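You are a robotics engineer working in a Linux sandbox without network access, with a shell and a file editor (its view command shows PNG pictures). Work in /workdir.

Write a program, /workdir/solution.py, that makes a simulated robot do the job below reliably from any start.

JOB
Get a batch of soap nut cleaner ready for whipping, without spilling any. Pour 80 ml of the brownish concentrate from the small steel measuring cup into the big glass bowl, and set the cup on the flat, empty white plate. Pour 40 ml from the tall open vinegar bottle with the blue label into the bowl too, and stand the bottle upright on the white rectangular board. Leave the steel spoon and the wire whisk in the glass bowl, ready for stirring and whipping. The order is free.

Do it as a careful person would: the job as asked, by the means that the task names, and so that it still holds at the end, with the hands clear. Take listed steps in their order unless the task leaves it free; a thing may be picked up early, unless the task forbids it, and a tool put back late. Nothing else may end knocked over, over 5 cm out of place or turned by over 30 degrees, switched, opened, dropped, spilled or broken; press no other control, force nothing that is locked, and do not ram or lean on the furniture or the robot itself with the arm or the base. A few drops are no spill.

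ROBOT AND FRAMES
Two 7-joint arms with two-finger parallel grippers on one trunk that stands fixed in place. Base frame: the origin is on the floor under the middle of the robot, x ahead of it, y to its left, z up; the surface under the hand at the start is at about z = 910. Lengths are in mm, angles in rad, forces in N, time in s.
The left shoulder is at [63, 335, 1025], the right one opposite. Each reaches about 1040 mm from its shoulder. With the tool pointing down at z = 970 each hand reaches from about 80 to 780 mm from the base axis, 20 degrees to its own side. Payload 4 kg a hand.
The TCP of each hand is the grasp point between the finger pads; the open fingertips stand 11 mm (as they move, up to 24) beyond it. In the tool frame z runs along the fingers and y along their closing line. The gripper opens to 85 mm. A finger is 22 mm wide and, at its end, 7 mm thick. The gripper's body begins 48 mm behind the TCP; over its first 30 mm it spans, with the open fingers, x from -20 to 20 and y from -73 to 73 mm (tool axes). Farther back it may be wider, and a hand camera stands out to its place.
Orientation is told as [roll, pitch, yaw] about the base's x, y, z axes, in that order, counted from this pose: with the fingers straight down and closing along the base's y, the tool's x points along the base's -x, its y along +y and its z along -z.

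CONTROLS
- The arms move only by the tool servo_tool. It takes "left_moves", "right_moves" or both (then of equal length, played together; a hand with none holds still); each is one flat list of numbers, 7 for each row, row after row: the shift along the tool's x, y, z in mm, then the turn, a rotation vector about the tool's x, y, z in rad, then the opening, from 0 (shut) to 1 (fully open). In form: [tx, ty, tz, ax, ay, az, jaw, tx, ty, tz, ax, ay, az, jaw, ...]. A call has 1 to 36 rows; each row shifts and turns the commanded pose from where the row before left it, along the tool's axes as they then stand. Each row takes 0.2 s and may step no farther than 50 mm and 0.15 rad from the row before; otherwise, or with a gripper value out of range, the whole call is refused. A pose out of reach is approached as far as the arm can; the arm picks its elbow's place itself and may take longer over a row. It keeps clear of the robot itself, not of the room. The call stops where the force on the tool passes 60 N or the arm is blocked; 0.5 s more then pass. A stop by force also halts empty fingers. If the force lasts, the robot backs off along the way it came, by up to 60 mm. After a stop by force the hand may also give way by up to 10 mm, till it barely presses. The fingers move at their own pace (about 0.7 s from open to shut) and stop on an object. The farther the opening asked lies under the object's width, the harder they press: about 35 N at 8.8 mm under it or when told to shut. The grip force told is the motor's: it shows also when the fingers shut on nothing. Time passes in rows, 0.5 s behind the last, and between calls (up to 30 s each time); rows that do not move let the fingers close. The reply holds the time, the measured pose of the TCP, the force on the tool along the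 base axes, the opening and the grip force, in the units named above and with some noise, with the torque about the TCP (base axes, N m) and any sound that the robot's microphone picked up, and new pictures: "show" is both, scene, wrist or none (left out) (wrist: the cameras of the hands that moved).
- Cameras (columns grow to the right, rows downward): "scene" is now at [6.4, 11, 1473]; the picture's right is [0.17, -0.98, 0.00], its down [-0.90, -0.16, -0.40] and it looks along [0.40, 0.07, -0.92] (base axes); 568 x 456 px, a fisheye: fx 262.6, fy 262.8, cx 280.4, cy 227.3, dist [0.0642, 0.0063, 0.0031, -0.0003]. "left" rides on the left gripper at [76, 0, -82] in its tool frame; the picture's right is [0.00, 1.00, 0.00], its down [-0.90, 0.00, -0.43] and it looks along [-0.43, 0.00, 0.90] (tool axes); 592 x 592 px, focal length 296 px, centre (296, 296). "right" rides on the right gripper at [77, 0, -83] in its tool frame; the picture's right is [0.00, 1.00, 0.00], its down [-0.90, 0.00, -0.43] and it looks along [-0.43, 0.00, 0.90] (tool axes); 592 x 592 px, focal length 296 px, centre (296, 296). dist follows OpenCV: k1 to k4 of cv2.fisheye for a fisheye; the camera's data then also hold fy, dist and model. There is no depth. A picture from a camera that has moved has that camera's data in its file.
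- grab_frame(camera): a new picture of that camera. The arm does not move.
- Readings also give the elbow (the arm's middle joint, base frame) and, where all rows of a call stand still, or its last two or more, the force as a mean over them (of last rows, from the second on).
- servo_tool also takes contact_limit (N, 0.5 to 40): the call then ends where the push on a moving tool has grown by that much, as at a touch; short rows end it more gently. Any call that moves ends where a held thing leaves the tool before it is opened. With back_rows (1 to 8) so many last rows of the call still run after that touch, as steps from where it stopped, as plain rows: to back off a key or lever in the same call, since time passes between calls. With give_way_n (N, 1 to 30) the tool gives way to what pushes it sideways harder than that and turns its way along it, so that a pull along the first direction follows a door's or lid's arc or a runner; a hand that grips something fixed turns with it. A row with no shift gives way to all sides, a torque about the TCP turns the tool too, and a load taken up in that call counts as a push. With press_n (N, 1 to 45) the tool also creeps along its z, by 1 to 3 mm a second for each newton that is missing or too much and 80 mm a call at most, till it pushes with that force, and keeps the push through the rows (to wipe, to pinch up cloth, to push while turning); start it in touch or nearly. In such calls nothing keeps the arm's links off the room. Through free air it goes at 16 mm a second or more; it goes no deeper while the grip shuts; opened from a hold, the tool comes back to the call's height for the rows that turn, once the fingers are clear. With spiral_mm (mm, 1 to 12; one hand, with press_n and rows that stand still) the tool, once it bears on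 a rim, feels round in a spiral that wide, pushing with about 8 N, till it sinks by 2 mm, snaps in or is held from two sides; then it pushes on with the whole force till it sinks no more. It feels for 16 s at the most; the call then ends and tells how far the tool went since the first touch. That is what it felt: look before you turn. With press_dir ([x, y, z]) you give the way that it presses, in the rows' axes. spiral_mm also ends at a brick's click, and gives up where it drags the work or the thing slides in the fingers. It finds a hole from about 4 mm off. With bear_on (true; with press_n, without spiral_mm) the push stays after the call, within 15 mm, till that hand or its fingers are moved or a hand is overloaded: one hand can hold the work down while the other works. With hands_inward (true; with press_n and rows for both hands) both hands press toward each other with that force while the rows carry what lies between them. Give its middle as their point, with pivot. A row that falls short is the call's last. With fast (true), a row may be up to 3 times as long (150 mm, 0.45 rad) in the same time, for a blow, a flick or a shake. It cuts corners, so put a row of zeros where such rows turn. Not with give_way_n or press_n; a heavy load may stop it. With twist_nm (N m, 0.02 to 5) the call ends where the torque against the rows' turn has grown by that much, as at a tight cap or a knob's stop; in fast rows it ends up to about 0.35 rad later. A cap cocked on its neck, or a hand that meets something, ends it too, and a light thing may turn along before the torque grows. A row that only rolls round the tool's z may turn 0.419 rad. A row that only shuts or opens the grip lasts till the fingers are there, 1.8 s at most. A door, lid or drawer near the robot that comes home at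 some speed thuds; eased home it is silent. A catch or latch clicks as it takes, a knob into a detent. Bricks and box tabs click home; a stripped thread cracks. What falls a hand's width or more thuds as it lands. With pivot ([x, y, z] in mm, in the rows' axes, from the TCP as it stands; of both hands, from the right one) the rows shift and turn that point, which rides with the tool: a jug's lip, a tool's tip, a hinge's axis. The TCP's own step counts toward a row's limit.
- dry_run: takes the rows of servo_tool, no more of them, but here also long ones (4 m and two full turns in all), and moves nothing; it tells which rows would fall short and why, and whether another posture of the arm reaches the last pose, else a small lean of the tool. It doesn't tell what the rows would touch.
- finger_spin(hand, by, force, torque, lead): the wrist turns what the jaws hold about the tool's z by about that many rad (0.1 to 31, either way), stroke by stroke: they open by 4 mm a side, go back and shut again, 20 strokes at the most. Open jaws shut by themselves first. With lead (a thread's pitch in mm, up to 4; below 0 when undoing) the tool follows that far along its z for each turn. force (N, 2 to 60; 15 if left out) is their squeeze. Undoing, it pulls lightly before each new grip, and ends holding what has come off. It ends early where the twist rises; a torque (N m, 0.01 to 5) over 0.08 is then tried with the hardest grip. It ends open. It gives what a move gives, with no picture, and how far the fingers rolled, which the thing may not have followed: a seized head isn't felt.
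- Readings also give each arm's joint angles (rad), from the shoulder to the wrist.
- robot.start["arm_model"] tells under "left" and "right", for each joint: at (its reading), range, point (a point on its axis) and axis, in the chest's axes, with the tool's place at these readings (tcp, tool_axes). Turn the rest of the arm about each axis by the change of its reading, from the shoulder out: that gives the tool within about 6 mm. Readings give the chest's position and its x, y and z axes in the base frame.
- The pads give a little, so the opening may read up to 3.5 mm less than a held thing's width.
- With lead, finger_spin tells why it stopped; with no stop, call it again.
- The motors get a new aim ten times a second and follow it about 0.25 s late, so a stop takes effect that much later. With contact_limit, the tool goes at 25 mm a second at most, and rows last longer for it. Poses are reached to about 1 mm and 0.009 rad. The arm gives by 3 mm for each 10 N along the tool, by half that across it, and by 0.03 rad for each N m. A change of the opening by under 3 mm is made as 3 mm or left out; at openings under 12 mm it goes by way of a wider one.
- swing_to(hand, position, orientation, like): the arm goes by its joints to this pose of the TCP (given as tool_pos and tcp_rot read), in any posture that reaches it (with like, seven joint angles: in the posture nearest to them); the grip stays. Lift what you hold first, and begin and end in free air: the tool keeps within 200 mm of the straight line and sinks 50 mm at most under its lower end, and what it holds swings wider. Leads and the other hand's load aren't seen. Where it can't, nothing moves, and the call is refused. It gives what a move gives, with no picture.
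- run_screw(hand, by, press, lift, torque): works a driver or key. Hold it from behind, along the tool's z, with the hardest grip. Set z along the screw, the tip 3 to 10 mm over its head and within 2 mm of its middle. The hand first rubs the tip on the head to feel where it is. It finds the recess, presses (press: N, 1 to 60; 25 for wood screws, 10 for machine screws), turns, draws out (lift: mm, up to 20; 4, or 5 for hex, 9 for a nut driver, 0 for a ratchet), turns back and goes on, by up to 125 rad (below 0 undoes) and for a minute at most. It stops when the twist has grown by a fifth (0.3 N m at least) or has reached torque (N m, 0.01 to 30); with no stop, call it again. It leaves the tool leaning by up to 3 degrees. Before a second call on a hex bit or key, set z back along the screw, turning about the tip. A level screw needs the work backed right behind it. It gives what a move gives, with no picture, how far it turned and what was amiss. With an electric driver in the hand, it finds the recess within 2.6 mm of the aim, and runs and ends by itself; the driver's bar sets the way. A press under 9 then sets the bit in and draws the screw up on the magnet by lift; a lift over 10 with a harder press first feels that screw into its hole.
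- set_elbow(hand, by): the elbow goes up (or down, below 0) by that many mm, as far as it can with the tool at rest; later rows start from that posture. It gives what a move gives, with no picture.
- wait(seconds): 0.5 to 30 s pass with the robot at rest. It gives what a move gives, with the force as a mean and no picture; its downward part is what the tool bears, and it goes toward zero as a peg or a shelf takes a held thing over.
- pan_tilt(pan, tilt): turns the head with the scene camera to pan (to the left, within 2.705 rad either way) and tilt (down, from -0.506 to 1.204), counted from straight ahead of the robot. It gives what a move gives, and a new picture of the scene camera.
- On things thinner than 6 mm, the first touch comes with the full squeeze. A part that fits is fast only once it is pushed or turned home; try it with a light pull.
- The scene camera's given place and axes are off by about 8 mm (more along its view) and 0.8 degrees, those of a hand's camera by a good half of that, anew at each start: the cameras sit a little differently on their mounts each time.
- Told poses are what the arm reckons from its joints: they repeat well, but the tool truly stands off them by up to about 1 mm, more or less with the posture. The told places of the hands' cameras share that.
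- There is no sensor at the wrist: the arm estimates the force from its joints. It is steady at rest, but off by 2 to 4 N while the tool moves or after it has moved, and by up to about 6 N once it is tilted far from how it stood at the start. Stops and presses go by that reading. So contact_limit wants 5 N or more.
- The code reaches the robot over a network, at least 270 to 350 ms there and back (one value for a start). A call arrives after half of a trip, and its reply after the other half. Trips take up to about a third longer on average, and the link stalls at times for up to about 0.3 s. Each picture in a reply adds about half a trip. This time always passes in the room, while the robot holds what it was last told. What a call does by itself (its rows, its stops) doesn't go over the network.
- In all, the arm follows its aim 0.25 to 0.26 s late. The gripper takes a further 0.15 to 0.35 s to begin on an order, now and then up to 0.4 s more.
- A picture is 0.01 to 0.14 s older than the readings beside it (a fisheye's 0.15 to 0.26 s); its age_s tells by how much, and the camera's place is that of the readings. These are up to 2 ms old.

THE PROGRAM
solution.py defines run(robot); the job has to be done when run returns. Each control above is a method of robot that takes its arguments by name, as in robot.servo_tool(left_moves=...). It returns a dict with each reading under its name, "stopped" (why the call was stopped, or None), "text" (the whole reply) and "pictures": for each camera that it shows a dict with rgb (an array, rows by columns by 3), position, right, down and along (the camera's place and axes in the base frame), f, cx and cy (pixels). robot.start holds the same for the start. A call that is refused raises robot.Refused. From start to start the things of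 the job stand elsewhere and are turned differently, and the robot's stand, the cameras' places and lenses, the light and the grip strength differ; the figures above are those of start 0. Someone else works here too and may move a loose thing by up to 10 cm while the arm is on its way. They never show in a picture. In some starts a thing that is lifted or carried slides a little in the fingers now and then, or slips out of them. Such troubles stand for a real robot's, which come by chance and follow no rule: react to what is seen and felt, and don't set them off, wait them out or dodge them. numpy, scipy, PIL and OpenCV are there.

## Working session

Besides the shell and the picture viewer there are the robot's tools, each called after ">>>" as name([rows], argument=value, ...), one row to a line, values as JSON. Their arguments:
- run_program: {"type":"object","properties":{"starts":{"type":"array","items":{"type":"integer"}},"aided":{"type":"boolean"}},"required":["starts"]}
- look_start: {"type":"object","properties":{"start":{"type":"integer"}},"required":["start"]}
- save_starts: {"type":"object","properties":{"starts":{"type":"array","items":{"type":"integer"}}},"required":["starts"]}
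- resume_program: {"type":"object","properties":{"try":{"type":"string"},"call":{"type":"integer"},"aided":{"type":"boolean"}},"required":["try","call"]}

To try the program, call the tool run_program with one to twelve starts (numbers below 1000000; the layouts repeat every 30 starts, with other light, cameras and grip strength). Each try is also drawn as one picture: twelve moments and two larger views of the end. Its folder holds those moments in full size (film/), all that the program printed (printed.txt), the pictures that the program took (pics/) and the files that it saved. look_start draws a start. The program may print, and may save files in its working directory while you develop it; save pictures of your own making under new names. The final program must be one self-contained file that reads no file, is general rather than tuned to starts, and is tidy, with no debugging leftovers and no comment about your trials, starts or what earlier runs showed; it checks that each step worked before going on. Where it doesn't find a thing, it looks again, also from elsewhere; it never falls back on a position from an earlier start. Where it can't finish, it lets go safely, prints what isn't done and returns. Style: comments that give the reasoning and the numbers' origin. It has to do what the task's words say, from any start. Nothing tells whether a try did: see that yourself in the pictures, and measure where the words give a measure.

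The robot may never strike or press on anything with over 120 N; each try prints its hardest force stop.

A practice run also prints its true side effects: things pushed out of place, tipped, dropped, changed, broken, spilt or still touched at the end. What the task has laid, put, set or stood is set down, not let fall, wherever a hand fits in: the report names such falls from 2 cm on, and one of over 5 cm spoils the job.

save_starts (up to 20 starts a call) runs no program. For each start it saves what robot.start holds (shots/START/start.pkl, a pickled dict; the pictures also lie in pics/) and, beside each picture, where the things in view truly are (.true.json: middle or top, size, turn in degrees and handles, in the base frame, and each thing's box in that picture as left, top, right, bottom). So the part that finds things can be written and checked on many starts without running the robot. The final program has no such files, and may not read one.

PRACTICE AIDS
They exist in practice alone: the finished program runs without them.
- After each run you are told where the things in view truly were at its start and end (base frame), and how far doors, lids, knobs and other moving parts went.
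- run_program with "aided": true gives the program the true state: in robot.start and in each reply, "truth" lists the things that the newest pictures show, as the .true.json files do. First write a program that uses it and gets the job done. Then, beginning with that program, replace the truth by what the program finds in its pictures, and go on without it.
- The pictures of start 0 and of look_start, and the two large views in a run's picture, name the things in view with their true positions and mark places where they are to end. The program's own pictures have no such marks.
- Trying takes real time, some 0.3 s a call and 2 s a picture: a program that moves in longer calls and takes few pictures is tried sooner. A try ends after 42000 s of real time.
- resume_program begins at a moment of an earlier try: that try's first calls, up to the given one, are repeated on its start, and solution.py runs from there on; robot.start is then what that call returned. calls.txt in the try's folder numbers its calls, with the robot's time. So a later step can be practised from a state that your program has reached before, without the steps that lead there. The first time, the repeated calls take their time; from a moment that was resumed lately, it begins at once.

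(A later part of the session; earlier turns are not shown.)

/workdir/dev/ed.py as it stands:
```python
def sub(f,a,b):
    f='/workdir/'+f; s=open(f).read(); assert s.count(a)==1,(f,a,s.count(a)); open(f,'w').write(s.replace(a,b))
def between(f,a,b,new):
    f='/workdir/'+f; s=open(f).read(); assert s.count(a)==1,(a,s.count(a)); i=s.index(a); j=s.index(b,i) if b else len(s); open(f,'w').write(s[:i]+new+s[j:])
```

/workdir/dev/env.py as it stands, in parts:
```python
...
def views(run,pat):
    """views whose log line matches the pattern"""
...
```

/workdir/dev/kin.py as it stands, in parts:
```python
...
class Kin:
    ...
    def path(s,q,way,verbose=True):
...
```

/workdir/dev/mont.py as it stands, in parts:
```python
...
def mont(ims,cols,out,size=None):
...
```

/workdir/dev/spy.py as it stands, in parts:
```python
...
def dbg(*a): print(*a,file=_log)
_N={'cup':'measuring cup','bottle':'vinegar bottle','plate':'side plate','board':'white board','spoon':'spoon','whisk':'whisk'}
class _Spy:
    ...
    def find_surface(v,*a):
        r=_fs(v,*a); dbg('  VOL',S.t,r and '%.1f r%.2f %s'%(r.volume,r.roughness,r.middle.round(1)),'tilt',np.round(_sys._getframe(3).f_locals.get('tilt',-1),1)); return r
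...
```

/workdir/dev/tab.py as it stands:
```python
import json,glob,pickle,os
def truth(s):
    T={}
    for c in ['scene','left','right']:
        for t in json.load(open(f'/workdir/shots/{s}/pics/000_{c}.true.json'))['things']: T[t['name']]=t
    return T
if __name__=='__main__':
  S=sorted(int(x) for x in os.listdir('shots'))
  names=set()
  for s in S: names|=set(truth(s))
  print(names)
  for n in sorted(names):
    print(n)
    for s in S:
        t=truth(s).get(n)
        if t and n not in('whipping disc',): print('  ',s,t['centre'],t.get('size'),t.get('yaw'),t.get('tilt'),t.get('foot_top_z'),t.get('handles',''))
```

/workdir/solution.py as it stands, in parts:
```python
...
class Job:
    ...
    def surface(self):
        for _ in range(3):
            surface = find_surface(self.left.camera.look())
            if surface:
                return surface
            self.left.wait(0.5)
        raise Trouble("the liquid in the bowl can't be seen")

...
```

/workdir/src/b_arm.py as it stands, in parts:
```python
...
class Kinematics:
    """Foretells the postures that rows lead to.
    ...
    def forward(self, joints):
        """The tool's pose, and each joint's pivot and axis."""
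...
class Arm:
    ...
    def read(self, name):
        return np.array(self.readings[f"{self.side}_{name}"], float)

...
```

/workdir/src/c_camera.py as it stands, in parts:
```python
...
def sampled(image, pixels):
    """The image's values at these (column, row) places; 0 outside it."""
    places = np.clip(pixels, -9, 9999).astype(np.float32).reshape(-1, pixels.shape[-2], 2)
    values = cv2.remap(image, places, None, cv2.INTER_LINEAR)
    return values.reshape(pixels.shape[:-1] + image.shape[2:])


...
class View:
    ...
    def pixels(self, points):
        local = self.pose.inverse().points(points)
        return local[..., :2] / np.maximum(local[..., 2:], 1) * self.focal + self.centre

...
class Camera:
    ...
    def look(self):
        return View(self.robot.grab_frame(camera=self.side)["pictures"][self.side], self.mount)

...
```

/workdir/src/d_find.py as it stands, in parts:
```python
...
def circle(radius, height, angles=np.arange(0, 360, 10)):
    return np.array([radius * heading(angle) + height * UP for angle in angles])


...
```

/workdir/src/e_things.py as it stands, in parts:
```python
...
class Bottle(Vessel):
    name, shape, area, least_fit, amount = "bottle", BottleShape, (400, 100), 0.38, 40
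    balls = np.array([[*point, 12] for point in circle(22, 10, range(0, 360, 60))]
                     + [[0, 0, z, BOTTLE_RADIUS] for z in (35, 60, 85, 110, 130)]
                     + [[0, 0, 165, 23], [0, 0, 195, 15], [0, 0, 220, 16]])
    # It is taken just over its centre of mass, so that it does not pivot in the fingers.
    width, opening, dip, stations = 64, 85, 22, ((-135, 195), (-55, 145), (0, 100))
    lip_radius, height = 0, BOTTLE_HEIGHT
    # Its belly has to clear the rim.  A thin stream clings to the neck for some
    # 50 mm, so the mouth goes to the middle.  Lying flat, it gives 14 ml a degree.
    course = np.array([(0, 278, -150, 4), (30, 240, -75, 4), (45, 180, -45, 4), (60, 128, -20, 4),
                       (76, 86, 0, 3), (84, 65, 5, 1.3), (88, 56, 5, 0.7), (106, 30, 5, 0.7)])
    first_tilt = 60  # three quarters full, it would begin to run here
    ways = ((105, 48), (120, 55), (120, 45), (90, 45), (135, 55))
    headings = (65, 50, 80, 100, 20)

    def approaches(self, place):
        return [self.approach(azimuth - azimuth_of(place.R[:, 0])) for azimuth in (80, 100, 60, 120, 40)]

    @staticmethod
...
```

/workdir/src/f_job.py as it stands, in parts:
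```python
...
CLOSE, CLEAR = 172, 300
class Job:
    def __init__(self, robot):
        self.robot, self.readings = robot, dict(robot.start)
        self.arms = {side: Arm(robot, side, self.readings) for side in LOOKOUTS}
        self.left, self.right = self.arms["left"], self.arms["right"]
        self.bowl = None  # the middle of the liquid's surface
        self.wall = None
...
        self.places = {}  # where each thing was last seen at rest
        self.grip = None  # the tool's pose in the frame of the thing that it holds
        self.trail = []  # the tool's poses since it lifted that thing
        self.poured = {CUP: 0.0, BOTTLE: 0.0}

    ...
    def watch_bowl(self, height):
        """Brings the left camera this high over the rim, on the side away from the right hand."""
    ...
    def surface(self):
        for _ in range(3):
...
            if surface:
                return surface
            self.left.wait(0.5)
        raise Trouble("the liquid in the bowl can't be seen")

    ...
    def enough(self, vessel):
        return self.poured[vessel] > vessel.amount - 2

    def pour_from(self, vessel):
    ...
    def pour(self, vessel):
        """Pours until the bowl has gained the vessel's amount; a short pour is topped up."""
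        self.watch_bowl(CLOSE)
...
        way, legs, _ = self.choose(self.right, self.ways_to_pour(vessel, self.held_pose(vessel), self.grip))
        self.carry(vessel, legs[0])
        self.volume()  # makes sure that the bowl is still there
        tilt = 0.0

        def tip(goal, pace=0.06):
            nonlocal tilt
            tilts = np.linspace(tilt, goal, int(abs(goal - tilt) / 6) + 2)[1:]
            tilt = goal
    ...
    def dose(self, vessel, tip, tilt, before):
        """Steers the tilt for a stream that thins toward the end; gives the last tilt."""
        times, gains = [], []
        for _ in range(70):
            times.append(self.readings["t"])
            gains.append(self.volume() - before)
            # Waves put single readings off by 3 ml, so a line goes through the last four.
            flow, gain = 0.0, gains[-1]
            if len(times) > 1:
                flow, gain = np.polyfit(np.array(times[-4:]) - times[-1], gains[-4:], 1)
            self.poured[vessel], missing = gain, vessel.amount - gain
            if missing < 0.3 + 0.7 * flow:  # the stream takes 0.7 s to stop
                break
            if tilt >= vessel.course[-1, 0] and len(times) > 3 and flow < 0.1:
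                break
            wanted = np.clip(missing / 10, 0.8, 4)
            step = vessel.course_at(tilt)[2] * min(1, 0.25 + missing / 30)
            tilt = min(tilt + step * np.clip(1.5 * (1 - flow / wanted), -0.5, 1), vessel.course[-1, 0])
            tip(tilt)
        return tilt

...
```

```bash
cd /workdir && python - <<'EOF'
import sys; sys.path.insert(0,'dev')
from ed import *
sub('src/f_job.py',"        self.wall = None\n","        self.wall = None\n        self.scale = None  # what the liquid's measured width has to be multiplied by\n")
sub('src/f_job.py',"surface = find_surface(self.left.camera.look())","surface = find_surface(self.left.camera.look(), self.scale or 1.0)")
sub('src/f_job.py','''        self.watch_bowl(CLOSE)
''','''        self.watch_bowl(CLOSE)
        # 1 mm of error in the camera's height reads as 8 ml, and the bowl does not flare
        # evenly.  So the gauge is tared on the water before anything is added.
        self.scale = self.scale or np.clip(self.surface().tare_scale, 0.98, 1.02)
''')
EOF
cat > dev/k4.py <<'EOF'
import glob,re,numpy as np,pickle
from scipy.optimize import least_squares
S={'cup':[],'bottle':[]}
for f in sorted(glob.glob('/workdir/runs/01[01]*/log.txt')):
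    seq=[]
    for l in open(f):
        w=l.split()
        if w and w[0]=='VOL' and w[2]!='None':
            if w[-1]!='-1': seq.append((float(w[1]),float(w[2]),float(w[-1])))
            elif seq:
                if seq[0][2] in(12,60): S['cup' if seq[0][2]==12 else 'bottle'].append((f.split('/')[-2],np.array(seq),float(w[2])))
                seq=[]
pickle.dump(S,open('/workdir/v/seq.pkl','wb'))
for n,a,e in S['bottle']:
    v=a[:,1]-a[:3,1].mean(); i=np.argmax(v>1.5)-1
    print(n,'dt %.2f'%np.diff(a[:,0]).mean(),' '.join('%.0f@%.1f'%x for x in zip(v[i:],a[i:,2])),'-> %.1f'%(e-a[:3,1].mean()))
EOF
python dev/k4.py
```

```text
010_start1 dt 1.87 1@89.6 3@90.3 5@91.0 14@91.7 23@91.8 35@91.5 39@91.3 -> 38.3
010_start10 dt 1.72 1@88.2 2@88.9 6@89.6 12@90.3 24@90.4 32@90.1 31@90.0 39@89.8 -> 39.5
010_start19 dt 1.76 1@89.6 3@90.3 6@91.0 11@91.6 19@91.9 29@91.6 32@91.3 35@91.2 38@91.0 37@90.9 37@90.8 37@91.0 36@91.3 38@91.5 38@91.8 41@92.0 -> 39.7
010_start20 dt 1.78 1@90.3 2@91.0 7@91.7 13@92.4 17@92.6 25@92.2 26@92.0 26@91.7 29@91.5 28@91.7 29@91.9 31@92.3 31@92.7 34@92.9 38@93.0 41@92.8 -> 39.9
010_start5 dt 1.61 1@88.2 3@88.9 5@89.6 15@90.3 28@90.2 36@90.0 -> 38.0
010_start8 dt 1.63 1@88.9 5@89.6 13@90.3 21@90.3 28@89.9 33@89.7 31@89.6 32@89.4 35@89.5 35@89.7 35@89.6 38@89.7 39@89.8 -> 37.2
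011_start12 dt 1.69 -0@88.9 3@89.6 6@90.3 10@91.0 24@91.4 26@91.1 33@90.9 32@90.7 34@90.6 35@90.4 35@90.6 36@90.6 36@90.9 36@91.1 39@91.4 40@91.5 -> 42.5
011_start29 dt 1.70 1@88.9 5@89.6 6@90.3 18@90.9 22@90.6 33@90.3 35@90.1 35@90.0 38@89.9 38@89.9 37@89.9 38@90.1 39@90.3 39@90.5 -> 39.1
011_start3 dt 1.59 1@90.3 3@91.0 9@91.7 18@92.1 20@91.7 24@91.4 25@91.2 27@91.0 27@90.9 27@91.1 28@91.5 28@92.0 34@92.4 37@92.2 39@92.1 -> 41.2
011_start30 dt 1.56 0@90.3 2@91.0 4@91.7 14@92.4 20@92.4 24@92.1 29@91.8 30@91.6 30@91.4 30@91.3 31@91.7 32@92.1 32@92.2 34@92.4 35@92.6 38@92.7 40@92.6 -> 40.5
011_start4 dt 1.75 1@88.9 4@89.6 9@90.3 17@90.7 27@90.5 31@90.2 34@90.0 35@89.9 37@89.7 36@89.6 36@89.8 36@90.1 37@90.3 37@90.6 39@90.8 43@91.0 -> 42.9
011_start7 dt 1.81 0@88.2 2@88.9 4@89.6 7@90.3 19@90.9 32@90.6 37@90.4 -> 37.8
```

```bash
cd /workdir && cat > dev/k5.py <<'EOF'
import numpy as np,pickle
from scipy.optimize import least_squares
S=pickle.load(open('/workdir/v/seq.pkl','rb'))
def sim(a,th0,A,k,p,lag):
    t=np.arange(a[0,0],a[-1,0]+1.2,.1); V=0; o=[]
    th=a[np.minimum(np.searchsorted(a[:,0]-1.0,t,'right')-1,len(a)-1),2]
    for x in th: V+=.1*k*(max(0,A*(x-th0)-V)/10)**p; o.append(V)
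    return np.r_[np.interp(a[:,0]-lag,t,o),V]
for name in S:
    D=S[name]; on=[a[np.argmax(a[:,1]-a[:3,1].mean()>2),2]-(1.5 if name=='bottle' else 4) for _,a,_ in D]
    def res(x): return np.concatenate([sim(a,x[4+i],*x[:4])-(np.r_[a[:,1],e]-a[:3,1].mean()) for i,(_,a,e) in enumerate(D)])
    r=least_squares(res,[12 if name=='bottle' else 2.5,2,1.5,.4]+on); print(name,r.x.round(2),'rms',r.fun.std())
    fl=np.concatenate([np.r_[0,np.diff(sim(a,r.x[4+i],*r.x[:4]))] for i,(_,a,e) in enumerate(D)])
    print([(lo,round(r.fun[(fl>=lo)&(fl<hi)].std(),2)) for lo,hi in((0,.01),(.01,1),(1,2),(2,4),(4,99))])
EOF
python dev/k5.py
```

```text
cup [ 2.56  0.   17.88  0.95 23.66 23.49 20.41 22.02 23.71 28.64 22.85 22.86
 23.06 20.98 23.25] rms 3.7603957674713904
[(0, np.float64(1.34)), (0.01, np.float64(3.22)), (1, np.float64(3.3)), (2, np.float64(3.97)), (4, np.float64(5.8))]
bottle [18.15  0.    5.3   1.46 86.65 85.22 86.88 87.91 85.01 85.36 86.38 85.75
 87.34 87.65 85.7  85.62] rms 1.1505793568654945
[(0, np.float64(0.3)), (0.01, np.float64(0.85)), (1, np.float64(1.29)), (2, np.float64(1.6)), (4, np.float64(2.27))]/workdir/dev/k5.py:7: RuntimeWarning: divide by zero encountered in scalar power
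  for x in th: V+=.1*k*(max(0,A*(x-th0)-V)/10)**p; o.append(V)
/workdir/dev/k5.py:7: RuntimeWarning: overflow encountered in scalar power
  for x in th: V+=.1*k*(max(0,A*(x-th0)-V)/10)**p; o.append(V)
```

```bash
cd /workdir && cat >> dev/k5.py <<'EOF'
models=[r.x[:4]]
for p in (1.5,2.5):
    r2=least_squares(lambda x:res(np.r_[x[:2],p,x[2:]]),[12,2,1]+on); models.append(np.r_[r2.x[:2],p,r2.x[2]]); print(models[-1],r2.fun.std())
rng=np.random.default_rng(0)
def trial(m,step0,base,div,wdiv,wmin,wmax,lead,short):
    A,k,p,lag=m; th0=88.5-A**-1*10*(0.3/k)**(1/p)+rng.uniform(0,2); tilt=86; H=[0.]*30; T=[];G=[]; n=0
    def go(th,dt):
        for _ in range(int(dt*10)): H.append(H[-1]+.1*k*(max(0,A*(th-th0)-H[-1])/10)**p)
    for rep in range(4):
        T=[];G=[]
        for _ in range(70):
            n+=1; T.append(len(H)/10); G.append(H[-1-int(lag*10)]+rng.normal()*min(2.3,.3+.9*(H[-1]-H[-18])**.5))
            flow,gain=np.polyfit(np.array(T[-4:])-T[-1],G[-4:],1) if len(T)>1 else (0,G[-1]); miss=40-gain
            go(tilt,.7)
            if miss<.3+lead*flow: break
            tilt+=step0*min(1,base+miss/div)*np.clip(1.5*(1-flow/np.clip(miss/wdiv,wmin,wmax)),-.5,1); go(tilt,1)
        go(tilt,.5); go(0,8)
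        if H[-1]+rng.normal()*.5>40-short: break
        tilt-=1
    return H[-1]-40,n
for c in [(.7,.25,30,10,.8,4,.7,2),(.5,.25,30,12,.5,2.5,1.2,2),(.5,.2,40,12,.5,2.5,1.5,1.5),(.4,.25,30,12,.45,2.5,1.5,1.5),(.45,.25,40,15,.4,2,1.5,1.5)]:
    o=[]
    for m in models:
        e=np.array([trial(m,*c) for _ in range(300)]); o.append('%+.1f sd%.1f max%.1f n%.0f'%(e[:,0].mean(),e[:,0].std(),e[:,0].max(),e[:,1].mean()))
    print(c,' | '.join(o))
EOF
python dev/k5.py 2>/dev/null | tail -7
```

```text
[17.93707232  0.95377221  1.5         1.45179428] 1.1997118901651156
[18.09658114  0.16831167  2.5         1.44264405] 1.1597813567194877
(0.7, 0.25, 30, 10, 0.8, 4, 0.7, 2) +2.0 sd2.0 max7.3 n20 | +3.0 sd2.4 max9.1 n20 | +2.6 sd2.2 max8.2 n20
(0.5, 0.25, 30, 12, 0.5, 2.5, 1.2, 2) +0.6 sd1.2 max5.1 n28 | +0.9 sd1.6 max5.7 n27 | +0.6 sd1.2 max5.5 n28
(0.5, 0.2, 40, 12, 0.5, 2.5, 1.5, 1.5) +0.1 sd1.0 max3.6 n30 | +0.6 sd1.3 max4.7 n30 | +0.3 sd1.1 max3.6 n30
(0.4, 0.25, 30, 12, 0.45, 2.5, 1.5, 1.5) +0.1 sd0.9 max3.4 n33 | +0.7 sd1.3 max4.9 n33 | +0.2 sd1.1 max3.4 n33
(0.45, 0.25, 40, 15, 0.4, 2, 1.5, 1.5) +0.2 sd0.9 max3.1 n35 | +0.5 sd1.3 max5.9 n34 | +0.3 sd1.1 max4.2 n35
```

```bash
cd /workdir && python - <<'EOF'
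import sys; sys.path.insert(0,'dev')
from ed import *
sub('src/f_job.py',"vessel.amount - 2\n","vessel.amount - 1.5\n")
sub('src/f_job.py',"range(70)","range(100)")
sub('src/f_job.py',"if missing < 0.3 + 0.7 * flow:  # the stream takes 0.7 s to stop","if missing < 0.3 + flow:  # the stream takes a second to stop")
sub('src/f_job.py',"np.clip(missing / 10, 0.8, 4)","np.clip(missing / 12, 0.5, 4)")
sub('src/f_job.py',"0.25 + missing / 30","0.2 + missing / 40")
sub('src/e_things.py',"(84, 65, 5, 1.3), (88, 56, 5, 0.7), (106, 30, 5, 0.7)","(83, 67, 5, 1.0), (87, 58, 5, 0.5), (106, 30, 5, 0.5)")
sub('src/e_things.py',"it gives 14 ml a degree","it gives some 15 ml a degree")
EOF
grep -E "^CALL 31[4-9] " runs/011_start3/log.txt | cut -c1-170 | sed 's/real=[0-9]* //'; echo; awk '/^CALL 1[4-9] |^CALL (2[0-9]|3[0-9]|4[0-9]|5[0-9]|6[0-6]) |TRUE [0-9][0-9] measuring/' runs/011_start7/log.txt | grep -v grab_frame | sed 's/real=[0-9]* //; s/servo_tool right//; s/q\[[^]]*\]//; s/measuring cup//' | cut -c1-100 | head -70
```

```text
CALL 314 t=515.8 release<leave servo_tool right [531.2 -40.7 1017.8] q[-0.7 1.0 -1.4 2.1 0.4 -0.1 0.7] F[0.3 -0.4 1.9] gap 70.5  
CALL 315 t=517.8 release<leave servo_tool right [531.2 -40.7 1017.8] q[-0.7 1.0 -1.4 2.1 0.4 -0.1 0.7] F[0.1 -0.1 2.0] gap 85.3  
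CALL 316 t=521.0 leave<do_bottle servo_tool right [473.7 -163.4 1112.3] q[-1.3 1.0 -1.8 2.1 0.3 0.4 0.7] F[-0.3 0.5 -1.4] gap 85.3  
CALL 317 t=521.0 leave<do_bottle grab_frame right PIC 136
CALL 318 t=526.9 go_to_lookout swing_to left [286.6 425.9 1235.6] q[-2.5 0.4 -2.6 1.5 0.3 1.7 -0.2] F[-0.1 -2.9 1.4] gap 85.3  
CALL 319 t=529.5 reach<take servo_tool right [385.4 -258.0 1069.2] q[-1.7 1.0 -1.9 2.2 0.3 0.6 0.8] F[2.0 0.2 0.3] gap 85.3 STOP stopped in row 5 (right hand): 

  TRUE 13  [350.0, -192.0, 936.0] -90.0 1 [909.0, 963.0]
CALL 15 t=57.3 lift<take  [350.7 -145.1 951.3]  F[2.2 0.2 3.5] gap 77.5  
  TRUE 15  [350.0, -192.0, 936.0] -90.0 0 [909.0, 963.0]
CALL 17 t=60.6 rises_to<lift  [351.6 -145.5 995.5]  F[2.4 -0.2 -3.4] gap 77.5  
  TRUE 17  [351.0, -193.0, 980.0] -90.0 1 [953.0, 1007.0]
CALL 19 t=64.0 rises_to<lift  [351.0 -146.1 1109.1]  F[4.7 -0.5 -0.7] gap 77.5  
  TRUE 19  [350.0, -193.0, 1093.0] -90.0 1 [1066.0, 1120.0]
CALL 21 t=67.3  set_elbow right [351.0 -146.2 1109.5]  F[2.6 -1.6 0.2] gap 77.5  
  TRUE 21  [351.0, -193.0, 1094.0] -90.0 1 [1067.0, 1121.0]
CALL 22 t=75.1 carry  [595.1 -668.1 1011.2]  F[0.3 -7.3 0.4] gap 77.5  
  TRUE 22  [549.0, -664.0, 995.0] 176.0 2 [965.0, 1024.0]
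CALL 23 t=81.0   [596.2 -668.1 969.6]  F[0.5 -6.4 3.7] gap 77.5 STOP stopped in row 23 (right hand):
  TRUE 23  [549.0, -664.0, 954.0] 176.0 2 [924.0, 983.0]
CALL 24 t=82.0   [596.1 -667.9 971.5]  F[0.9 -5.6 0.1] gap 77.5  
  TRUE 24  [549.0, -664.0, 955.0] 176.0 2 [926.0, 984.0]
CALL 25 t=83.9 release  [596.1 -667.8 972.0]  F[-0.7 -3.1 1.4] gap 82.8  
  TRUE 25  [551.0, -663.0, 954.0] 174.0 0 [928.0, 980.0]
CALL 26 t=85.3 release  [596.1 -667.8 971.9]  F[-0.6 -3.1 1.5] gap 82.8  
CALL 27 t=87.8   [503.5 -659.7 1043.5]  F[-1.0 -3.1 -0.4] gap 82.8  
CALL 28 t=89.6   [429.4 -647.3 1076.8]  F[-0.2 -2.6 -0.4] gap 82.8  
CALL 29 t=91.4  wait right [429.4 -647.1 1077.0]  F[0.4 -4.6 0.8] gap 82.8  
CALL 31 t=93.5   [503.4 -659.5 1042.4]  F[-1.2 -4.7 2.3] gap 82.8  
CALL 33 t=98.6   [598.3 -667.5 968.7]  F[-1.1 -4.5 3.5] gap 82.8  
  TRUE 33  [552.0, -663.0, 954.0] 174.0 1 [927.0, 981.0]
CALL 34 t=100.5 lift  [597.8 -667.3 968.4]  F[-1.3 -6.0 2.8] gap 77.5  
  TRUE 34  [552.0, -663.0, 954.0] 175.0 1 [926.0, 982.0]
CALL 36 t=103.8 rises_to<lift  [598.4 -667.4 1012.9]  F[-0.3 -4.3 -1.3] gap 77.5  
  TRUE 36  [552.0, -663.0, 998.0] 175.0 1 [970.0, 1026.0]
CALL 38 t=109.8 lift  [598.7 -667.9 968.4]  F[-0.5 -5.3 1.0] gap 77.5  
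  TRUE 38  [553.0, -663.0, 954.0] 175.0 1 [926.0, 982.0]
CALL 39 t=111.5 release<lift  [598.6 -668.1 968.9]  F[-0.9 -5.1 2.9] gap 82.8  
  TRUE 39  [553.0, -664.0, 954.0] 175.0 1 [927.0, 981.0]
CALL 40 t=112.9 release<lift  [598.5 -668.1 968.8]  F[-1.1 -5.0 3.0] gap 82.8  
CALL 41 t=115.1   [502.8 -660.1 1043.8]  F[1.2 -5.4 1.8] gap 82.8  
  TRUE 41  [553.0, -664.0, 954.0] 174.0 0 [928.0, 980.0]
CALL 43 t=120.4   [600.3 -668.4 969.5]  F[-1.4 -4.9 3.3] gap 82.8  
  TRUE 43  [554.0, -663.0, 954.0] 174.0 0 [927.0, 980.0]
CALL 44 t=122.2 lift  [599.9 -668.6 969.1]  F[-2.0 -5.0 3.3] gap 77.5  
CALL 46 t=125.6 rises_to<lift  [600.0 -669.0 1013.7]  F[-0.4 -5.3 -1.8] gap 77.9  
  TRUE 46  [555.0, -664.0, 984.0] 175.0 0 [958.0, 1010.0]
  TRUE 47  [556.0, -664.0, 984.0] 175.0 0 [958.0, 1010.0]
CALL 48 t=130.4 lift  [600.3 -668.8 984.2]  F[0.2 -6.4 3.4] gap 77.9 STOP stopped in row 17 (right h
  TRUE 48  [555.0, -664.0, 954.0] 175.0 0 [928.0, 980.0]
CALL 49 t=131.5 lift  [600.2 -669.0 985.8]  F[0.5 -4.6 1.1] gap 77.9  
  TRUE 49  [555.0, -664.0, 955.0] 175.0 0 [929.0, 981.0]
CALL 50 t=133.1 lift  [600.7 -669.3 984.3]  F[-1.4 -5.0 4.0] gap 77.9 STOP stopped in row 4 (right h
  TRUE 50  [556.0, -665.0, 954.0] 175.0 0 [928.0, 980.0]
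CALL 51 t=134.1 lift  [600.8 -669.5 986.2]  F[-2.4 -4.2 1.5] gap 77.9  
  TRUE 51  [556.0, -665.0, 956.0] 175.0 0 [930.0, 982.0]
CALL 52 t=135.8 release<lift  [600.8 -669.4 986.6]  F[0.0 -6.6 1.9] gap 83.2  
  TRUE 52  [557.0, -664.0, 954.0] 174.0 0 [928.0, 980.0]
CALL 53 t=137.3 release<lift  [600.8 -669.4 986.5]  F[-0.1 -6.6 1.9] gap 83.2  
CALL 54 t=139.5   [503.2 -659.7 1042.4]  F[1.7 -5.7 0.1] gap 83.2  
CALL 56 t=144.8   [604.2 -668.9 968.1]  F[-2.0 -4.8 3.5] gap 83.2  
  TRUE 56  [559.0, -664.0, 954.0] 174.0 2 [925.0, 982.0]
CALL 57 t=146.6 lift  [603.9 -668.6 968.5]  F[-1.5 -3.4 1.5] gap 77.5  
  TRUE 57  [558.0, -664.0, 954.0] 174.0 2 [925.0, 982.0]
CALL 59 t=150.0 rises_to<lift  [603.9 -668.7 1012.7]  F[-0.8 -5.2 -1.6] gap 77.5  
  TRUE 59  [558.0, -664.0, 998.0] 174.0 2 [969.0, 1027.0]
CALL 61 t=153.2 rises_to<lift  [603.5 -668.7 1109.0]  F[-0.8 -4.5 0.1] gap 77.5  
  TRUE 61  [558.0, -664.0, 1094.0] 175.0 2 [1065.0, 1123.0]
  TRUE 62  [558.0, -664.0, 1095.0] 174.0 2 [1066.0, 1124.0]
CALL 63 t=161.7 lift  [602.2 -668.7 1037.0]  F[-0.1 -3.1 -0.1] gap 77.5  
  TRUE 63  [557.0, -664.0, 1022.0] 174.0 2 [993.0, 1051.0]
CALL 64 t=169.9 lift  [600.7 -668.6 968.4]  F[-1.6 -5.5 3.2] gap 77.5 STOP stopped in row 35 (right 
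  TRUE 64  [555.0, -664.0, 954.0] 174.0 2 [925.0, 982.0]
CALL 65 t=171.0 lift  [600.8 -668.4 970.0]  F[-1.0 -3.7 0.6] gap 77.5  
  TRUE 65  [555.0, -664.0, 955.0] 174.0 2 [927.0, 984.0]
CALL 66 t=172.8 release<lift  [600.9 -668.4 970.2]  F[-0.2 -5.0 2.7] gap 82.8  
  TRUE 66  [556.0, -664.0, 954.0] 175.0 0 [928.0, 980.0]
```

```bash
cd /workdir && cat > dev/lg.sh <<'EOF'
# lg.sh run from to
awk -v a=$2 -v b=$3 '$1=="CALL"{n=$2} n>=a && n<=b' /workdir/runs/$1/log.txt | grep -v "grab_frame" | sed 's/real=[0-9]* //; s/servo_tool //; s/q\[[^]]*\]//; s/stopped in row//; s/CALL //' | cut -c1-${4:-150}
EOF
bash dev/lg.sh 011_start30 355 367 190; bash dev/lg.sh 010_start19 148 156;  bash dev/lg.sh 010_start19 298 303 200; bash dev/lg.sh 010_start1 263 266 200
```

```text
355 t=590.0  right [595.5 -618.1 967.3]  F[0.3 0.4 -0.5] gap 85.2  
  TRUE 355 measuring cup [551.0, -613.0, 954.0] 174.0 2 [925.0, 983.0]
356 t=591.8 lift right [595.5 -618.3 967.6]  F[-0.1 0.7 -0.1] gap 77.5  
358 t=595.1 rises_to<lift right [595.6 -617.9 1012.4]  F[-0.8 1.4 -1.8] gap 38.9 STOP  10 (right hand): the held thing left the tool; the commanded pose is now the measured one 
  TRUE 358 measuring cup [576.0, -621.0, 954.0] 178.0 0 [928.0, 980.0]
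359 t=600.0 lift right [596.4 -618.6 979.9]  F[0.0 -0.1 0.6] gap 0.0 STOP  21 (right hand): the force on the tool changed by as much as was asked; the commanded pose now lies on the row's li
  TRUE 359 measuring cup [574.0, -621.0, 954.0] 180.0 2 [924.0, 983.0]
360 t=601.1 lift right [596.1 -618.2 980.8]  F[-0.2 0.4 -1.6] gap 0.0  
  TRUE 360 measuring cup [573.0, -620.0, 954.0] 180.0 0 [928.0, 980.0]
361 t=602.8 lift right [596.2 -618.4 980.3]  F[0.4 -0.8 -1.3] gap 0.0 STOP  5 (right hand): the force on the tool changed by as much as was asked; the commanded pose now lies on the row's li
362 t=603.8 lift right [596.1 -617.4 982.3]  F[-0.2 -0.1 -1.0] gap 0.0  
363 t=605.6 release<lift right [596.1 -617.5 982.3]  F[-0.2 -0.1 -1.2] gap 6.0  
364 t=611.8 release<lift right [597.2 -617.2 986.1]  F[0.4 2.6 5.6] gap 88.1  
  TRUE 364 measuring cup [555.0, -615.0, 954.0] 180.0 0 [928.0, 980.0]
365 t=613.8  right [504.2 -608.6 1042.1]  F[0.3 0.9 -3.0] gap 88.1  
  TRUE 365 measuring cup [464.0, -608.0, 1006.0] 179.0 0 [979.0, 1032.0]
  TRUE 366 measuring cup [465.0, -608.0, 1006.0] 179.0 0 [979.0, 1032.0]
  SEE find cup ok fit 0.21 other 0.16 [ 611.2 -603.1  927. ] 30.4 err 102.6 7.4 31.4 pic 148
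367 t=618.9  right [594.6 -618.6 985.6]  F[-9.9 1.2 30.1] gap 88.3  
  TRUE 367 measuring cup [550.0, -617.0, 954.0] 179.0 0 [928.0, 980.0]
TROUBLE the right arm ended 18 mm short (None)
148 t=234.0 lift<take right [203.4 -23.0 1009.9]  F[-0.9 -2.2 4.3] gap 64.4  
  TRUE 148 vinegar bottle [203.0, -23.0, 1027.0] 20.0 0 [910.0, 1143.0]
150 t=237.5 rises_to<lift right [204.5 -23.1 1054.9]  F[-0.7 -1.0 -5.1] gap 64.4  
  TRUE 150 vinegar bottle [204.0, -23.0, 1054.0] 19.0 0 [937.0, 1170.0]
  TRUE 151 vinegar bottle [204.0, -23.0, 1053.0] 19.0 0 [937.0, 1170.0]
  SUNK bottle True 0.000 0.301
152 t=242.3 lift<take right [204.2 -23.6 1028.0]  F[1.2 -1.1 -2.8] gap 64.4 STOP  16 (right hand): the force on the tool changed by as much as was ask
  TRUE 152 vinegar bottle [204.0, -23.0, 1027.0] 19.0 0 [910.0, 1143.0]
153 t=243.4 lift<take right [204.2 -22.9 1030.1]  F[0.3 0.2 -4.5] gap 64.4  
  TRUE 153 vinegar bottle [204.0, -23.0, 1029.0] 19.0 0 [912.0, 1145.0]
154 t=245.0 lift<take right [204.1 -23.7 1028.1]  F[0.3 -1.5 -2.2] gap 64.4 STOP  3 (right hand): the force on the tool changed by as much as was aske
  TRUE 154 vinegar bottle [204.0, -24.0, 1027.0] 19.0 0 [910.0, 1143.0]
155 t=246.0 lift<take right [204.0 -23.2 1030.4]  F[-1.0 -0.6 -3.1] gap 64.4  
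  TRUE 155 vinegar bottle [204.0, -23.0, 1029.0] 19.0 0 [912.0, 1146.0]
156 t=247.9 release<lift right [203.8 -23.3 1030.3]  F[0.5 0.9 1.7] gap 69.9  
  TRUE 156 vinegar bottle [204.0, -23.0, 1026.0] 19.0 0 [910.0, 1143.0]
298 t=483.2 lift<take left [227.3 428.0 936.2]  F[0.1 0.4 1.8] gap 20.3  
300 t=486.6 rises_to<lift left [228.2 428.2 981.2]  F[0.0 0.1 1.5] gap 0.0 STOP  10 (left hand): the held thing left the tool; the commanded pose is now the measured one 
  TRUE 300 whisk [231.0, 333.0, 937.0] -91.0 4 [908.0, 966.0]
301 t=488.5 release<lift left [228.3 428.3 981.2]  F[0.0 0.3 1.4] gap 6.1  
  TRUE 301 whisk [229.0, 333.0, 937.0] -91.0 0 [910.0, 963.0]
302 t=490.4 release<lift left [228.3 428.3 981.2]  F[0.0 0.3 1.3] gap 42.0  
303 t=492.6 take<do_utensil left [229.9 332.2 1045.2]  F[1.6 -0.1 -0.4] gap 42.0  
264 t=409.5 rises_to<lift left [351.4 278.0 973.7]  F[0.4 0.5 -1.3] gap 0.0 STOP  9 (left hand): the held thing left the tool; the commanded pose is now the measured one 
  TRUE 264 spoon [355.0, 291.0, 919.0] 74.0 0 [910.0, 928.0]
265 t=411.4 release<lift left [351.4 277.9 973.6]  F[0.4 0.6 -1.4] gap 6.1  
266 t=413.6 release<lift left [351.4 277.9 973.6]  F[0.4 0.6 -1.4] gap 30.0  
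```

```bash
cd /workdir && cat > dev/w1.py <<'EOF'
exec(open('/workdir/dev/env.py').read())
ims=[]
for run in [(11,3),(11,7),(10,10)]:
    v=views(run,'survey')[0]; im=np.ascontiguousarray(v.rgb[...,::-1]); w=truth(run[1]%30)['glass bowl']['centre'][1]-860
    for x in range(0,800,40): cv2.circle(im,tuple(np.int32(v.pixels(np.array([x,w,910.])))),2,(0,255,0),-1)
    ims.append(im[:420,200:])
mont(ims,3,'v/a.png')
import json
K=Kinematics(pickle.load(open('shots/3/start.pkl','rb')),'right')
P=views((11,3),'leave<do_bottle')[0]
print(K.forward(np.array([-1.7,1.0,-1.9,2.2,.3,.6,.8]))[1][3])
for run in [(10,s) for s in(1,5,8,10,19,20)]+[(11,s) for s in (30,3,4,7,12,29)]:
    v=views(run,'survey')[0]; w=truth(run[1]%30)['glass bowl']['centre'][1]-860
    g=np.array([[[x,y,910] for x in range(280,480,5)] for y in w+np.arange(40,-80,-10)])
    print(run,np.median(sampled(v.logs[...,2].copy(),v.pixels(g)),axis=1).round(1))
EOF
python dev/w1.py; sed -n '319,320p' runs/011_start3/calls.txt | cut -c1-200
```

```text
[   0.9  -676.17 1257.42]
(10, 1) [-1.4 -1.5 -1.5 -1.6 -0.8 -0.5 -0.4 -0.4 -0.4 -0.4 -0.4 -0.4]
(10, 5) [-1.5 -1.5 -1.5 -1.6 -0.6 -0.4 -0.4 -0.4 -0.4 -0.4 -0.4 -0.4]
(10, 8) [-1.4 -1.4 -1.5 -1.5 -1.2 -0.5 -0.4 -0.4 -0.3  0.   0.   0. ]
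(10, 10) [-1.5 -1.5 -1.5 -1.6 -1.8 -0.5 -0.4 -0.4 -0.4 -0.4 -0.4 -0.3]
(10, 19) [-1.3 -1.4 -1.4 -1.5 -1.3 -0.4 -0.3 -0.3 -0.3 -0.3 -0.3 -0.2]
(10, 20) [-1.4 -1.5 -1.5 -1.6 -1.1 -0.5 -0.5 -0.5 -0.4  0.   0.   0. ]
(11, 30) [-1.5 -1.5 -1.5 -1.6 -2.  -0.5 -0.4 -0.4 -0.4 -0.4 -0.4 -0.4]
(11, 3) [-1.4 -1.5 -1.5 -1.6 -1.7 -0.6 -0.4 -0.4 -0.4 -0.4 -0.4 -0.4]
(11, 4) [-1.4 -1.4 -1.4 -1.5 -0.7 -0.4 -0.4  0.   0.   0.   0.   0. ]
(11, 7) [-1.4 -1.4 -1.4 -1.5 -1.4 -0.5 -0.4  0.   0.   0.   0.   0. ]
(11, 12) [-1.3 -1.4 -1.4 -1.5 -0.8 -0.4 -0.3 -0.3 -0.3  0.   0.   0. ]
(11, 29) [-1.3 -1.4 -1.4 -1.5 -1.  -0.4 -0.4 -0.4 -0.2  0.   0.   0. ]
319 529.5 s servo_tool
320 531.9 s servo_tool
```

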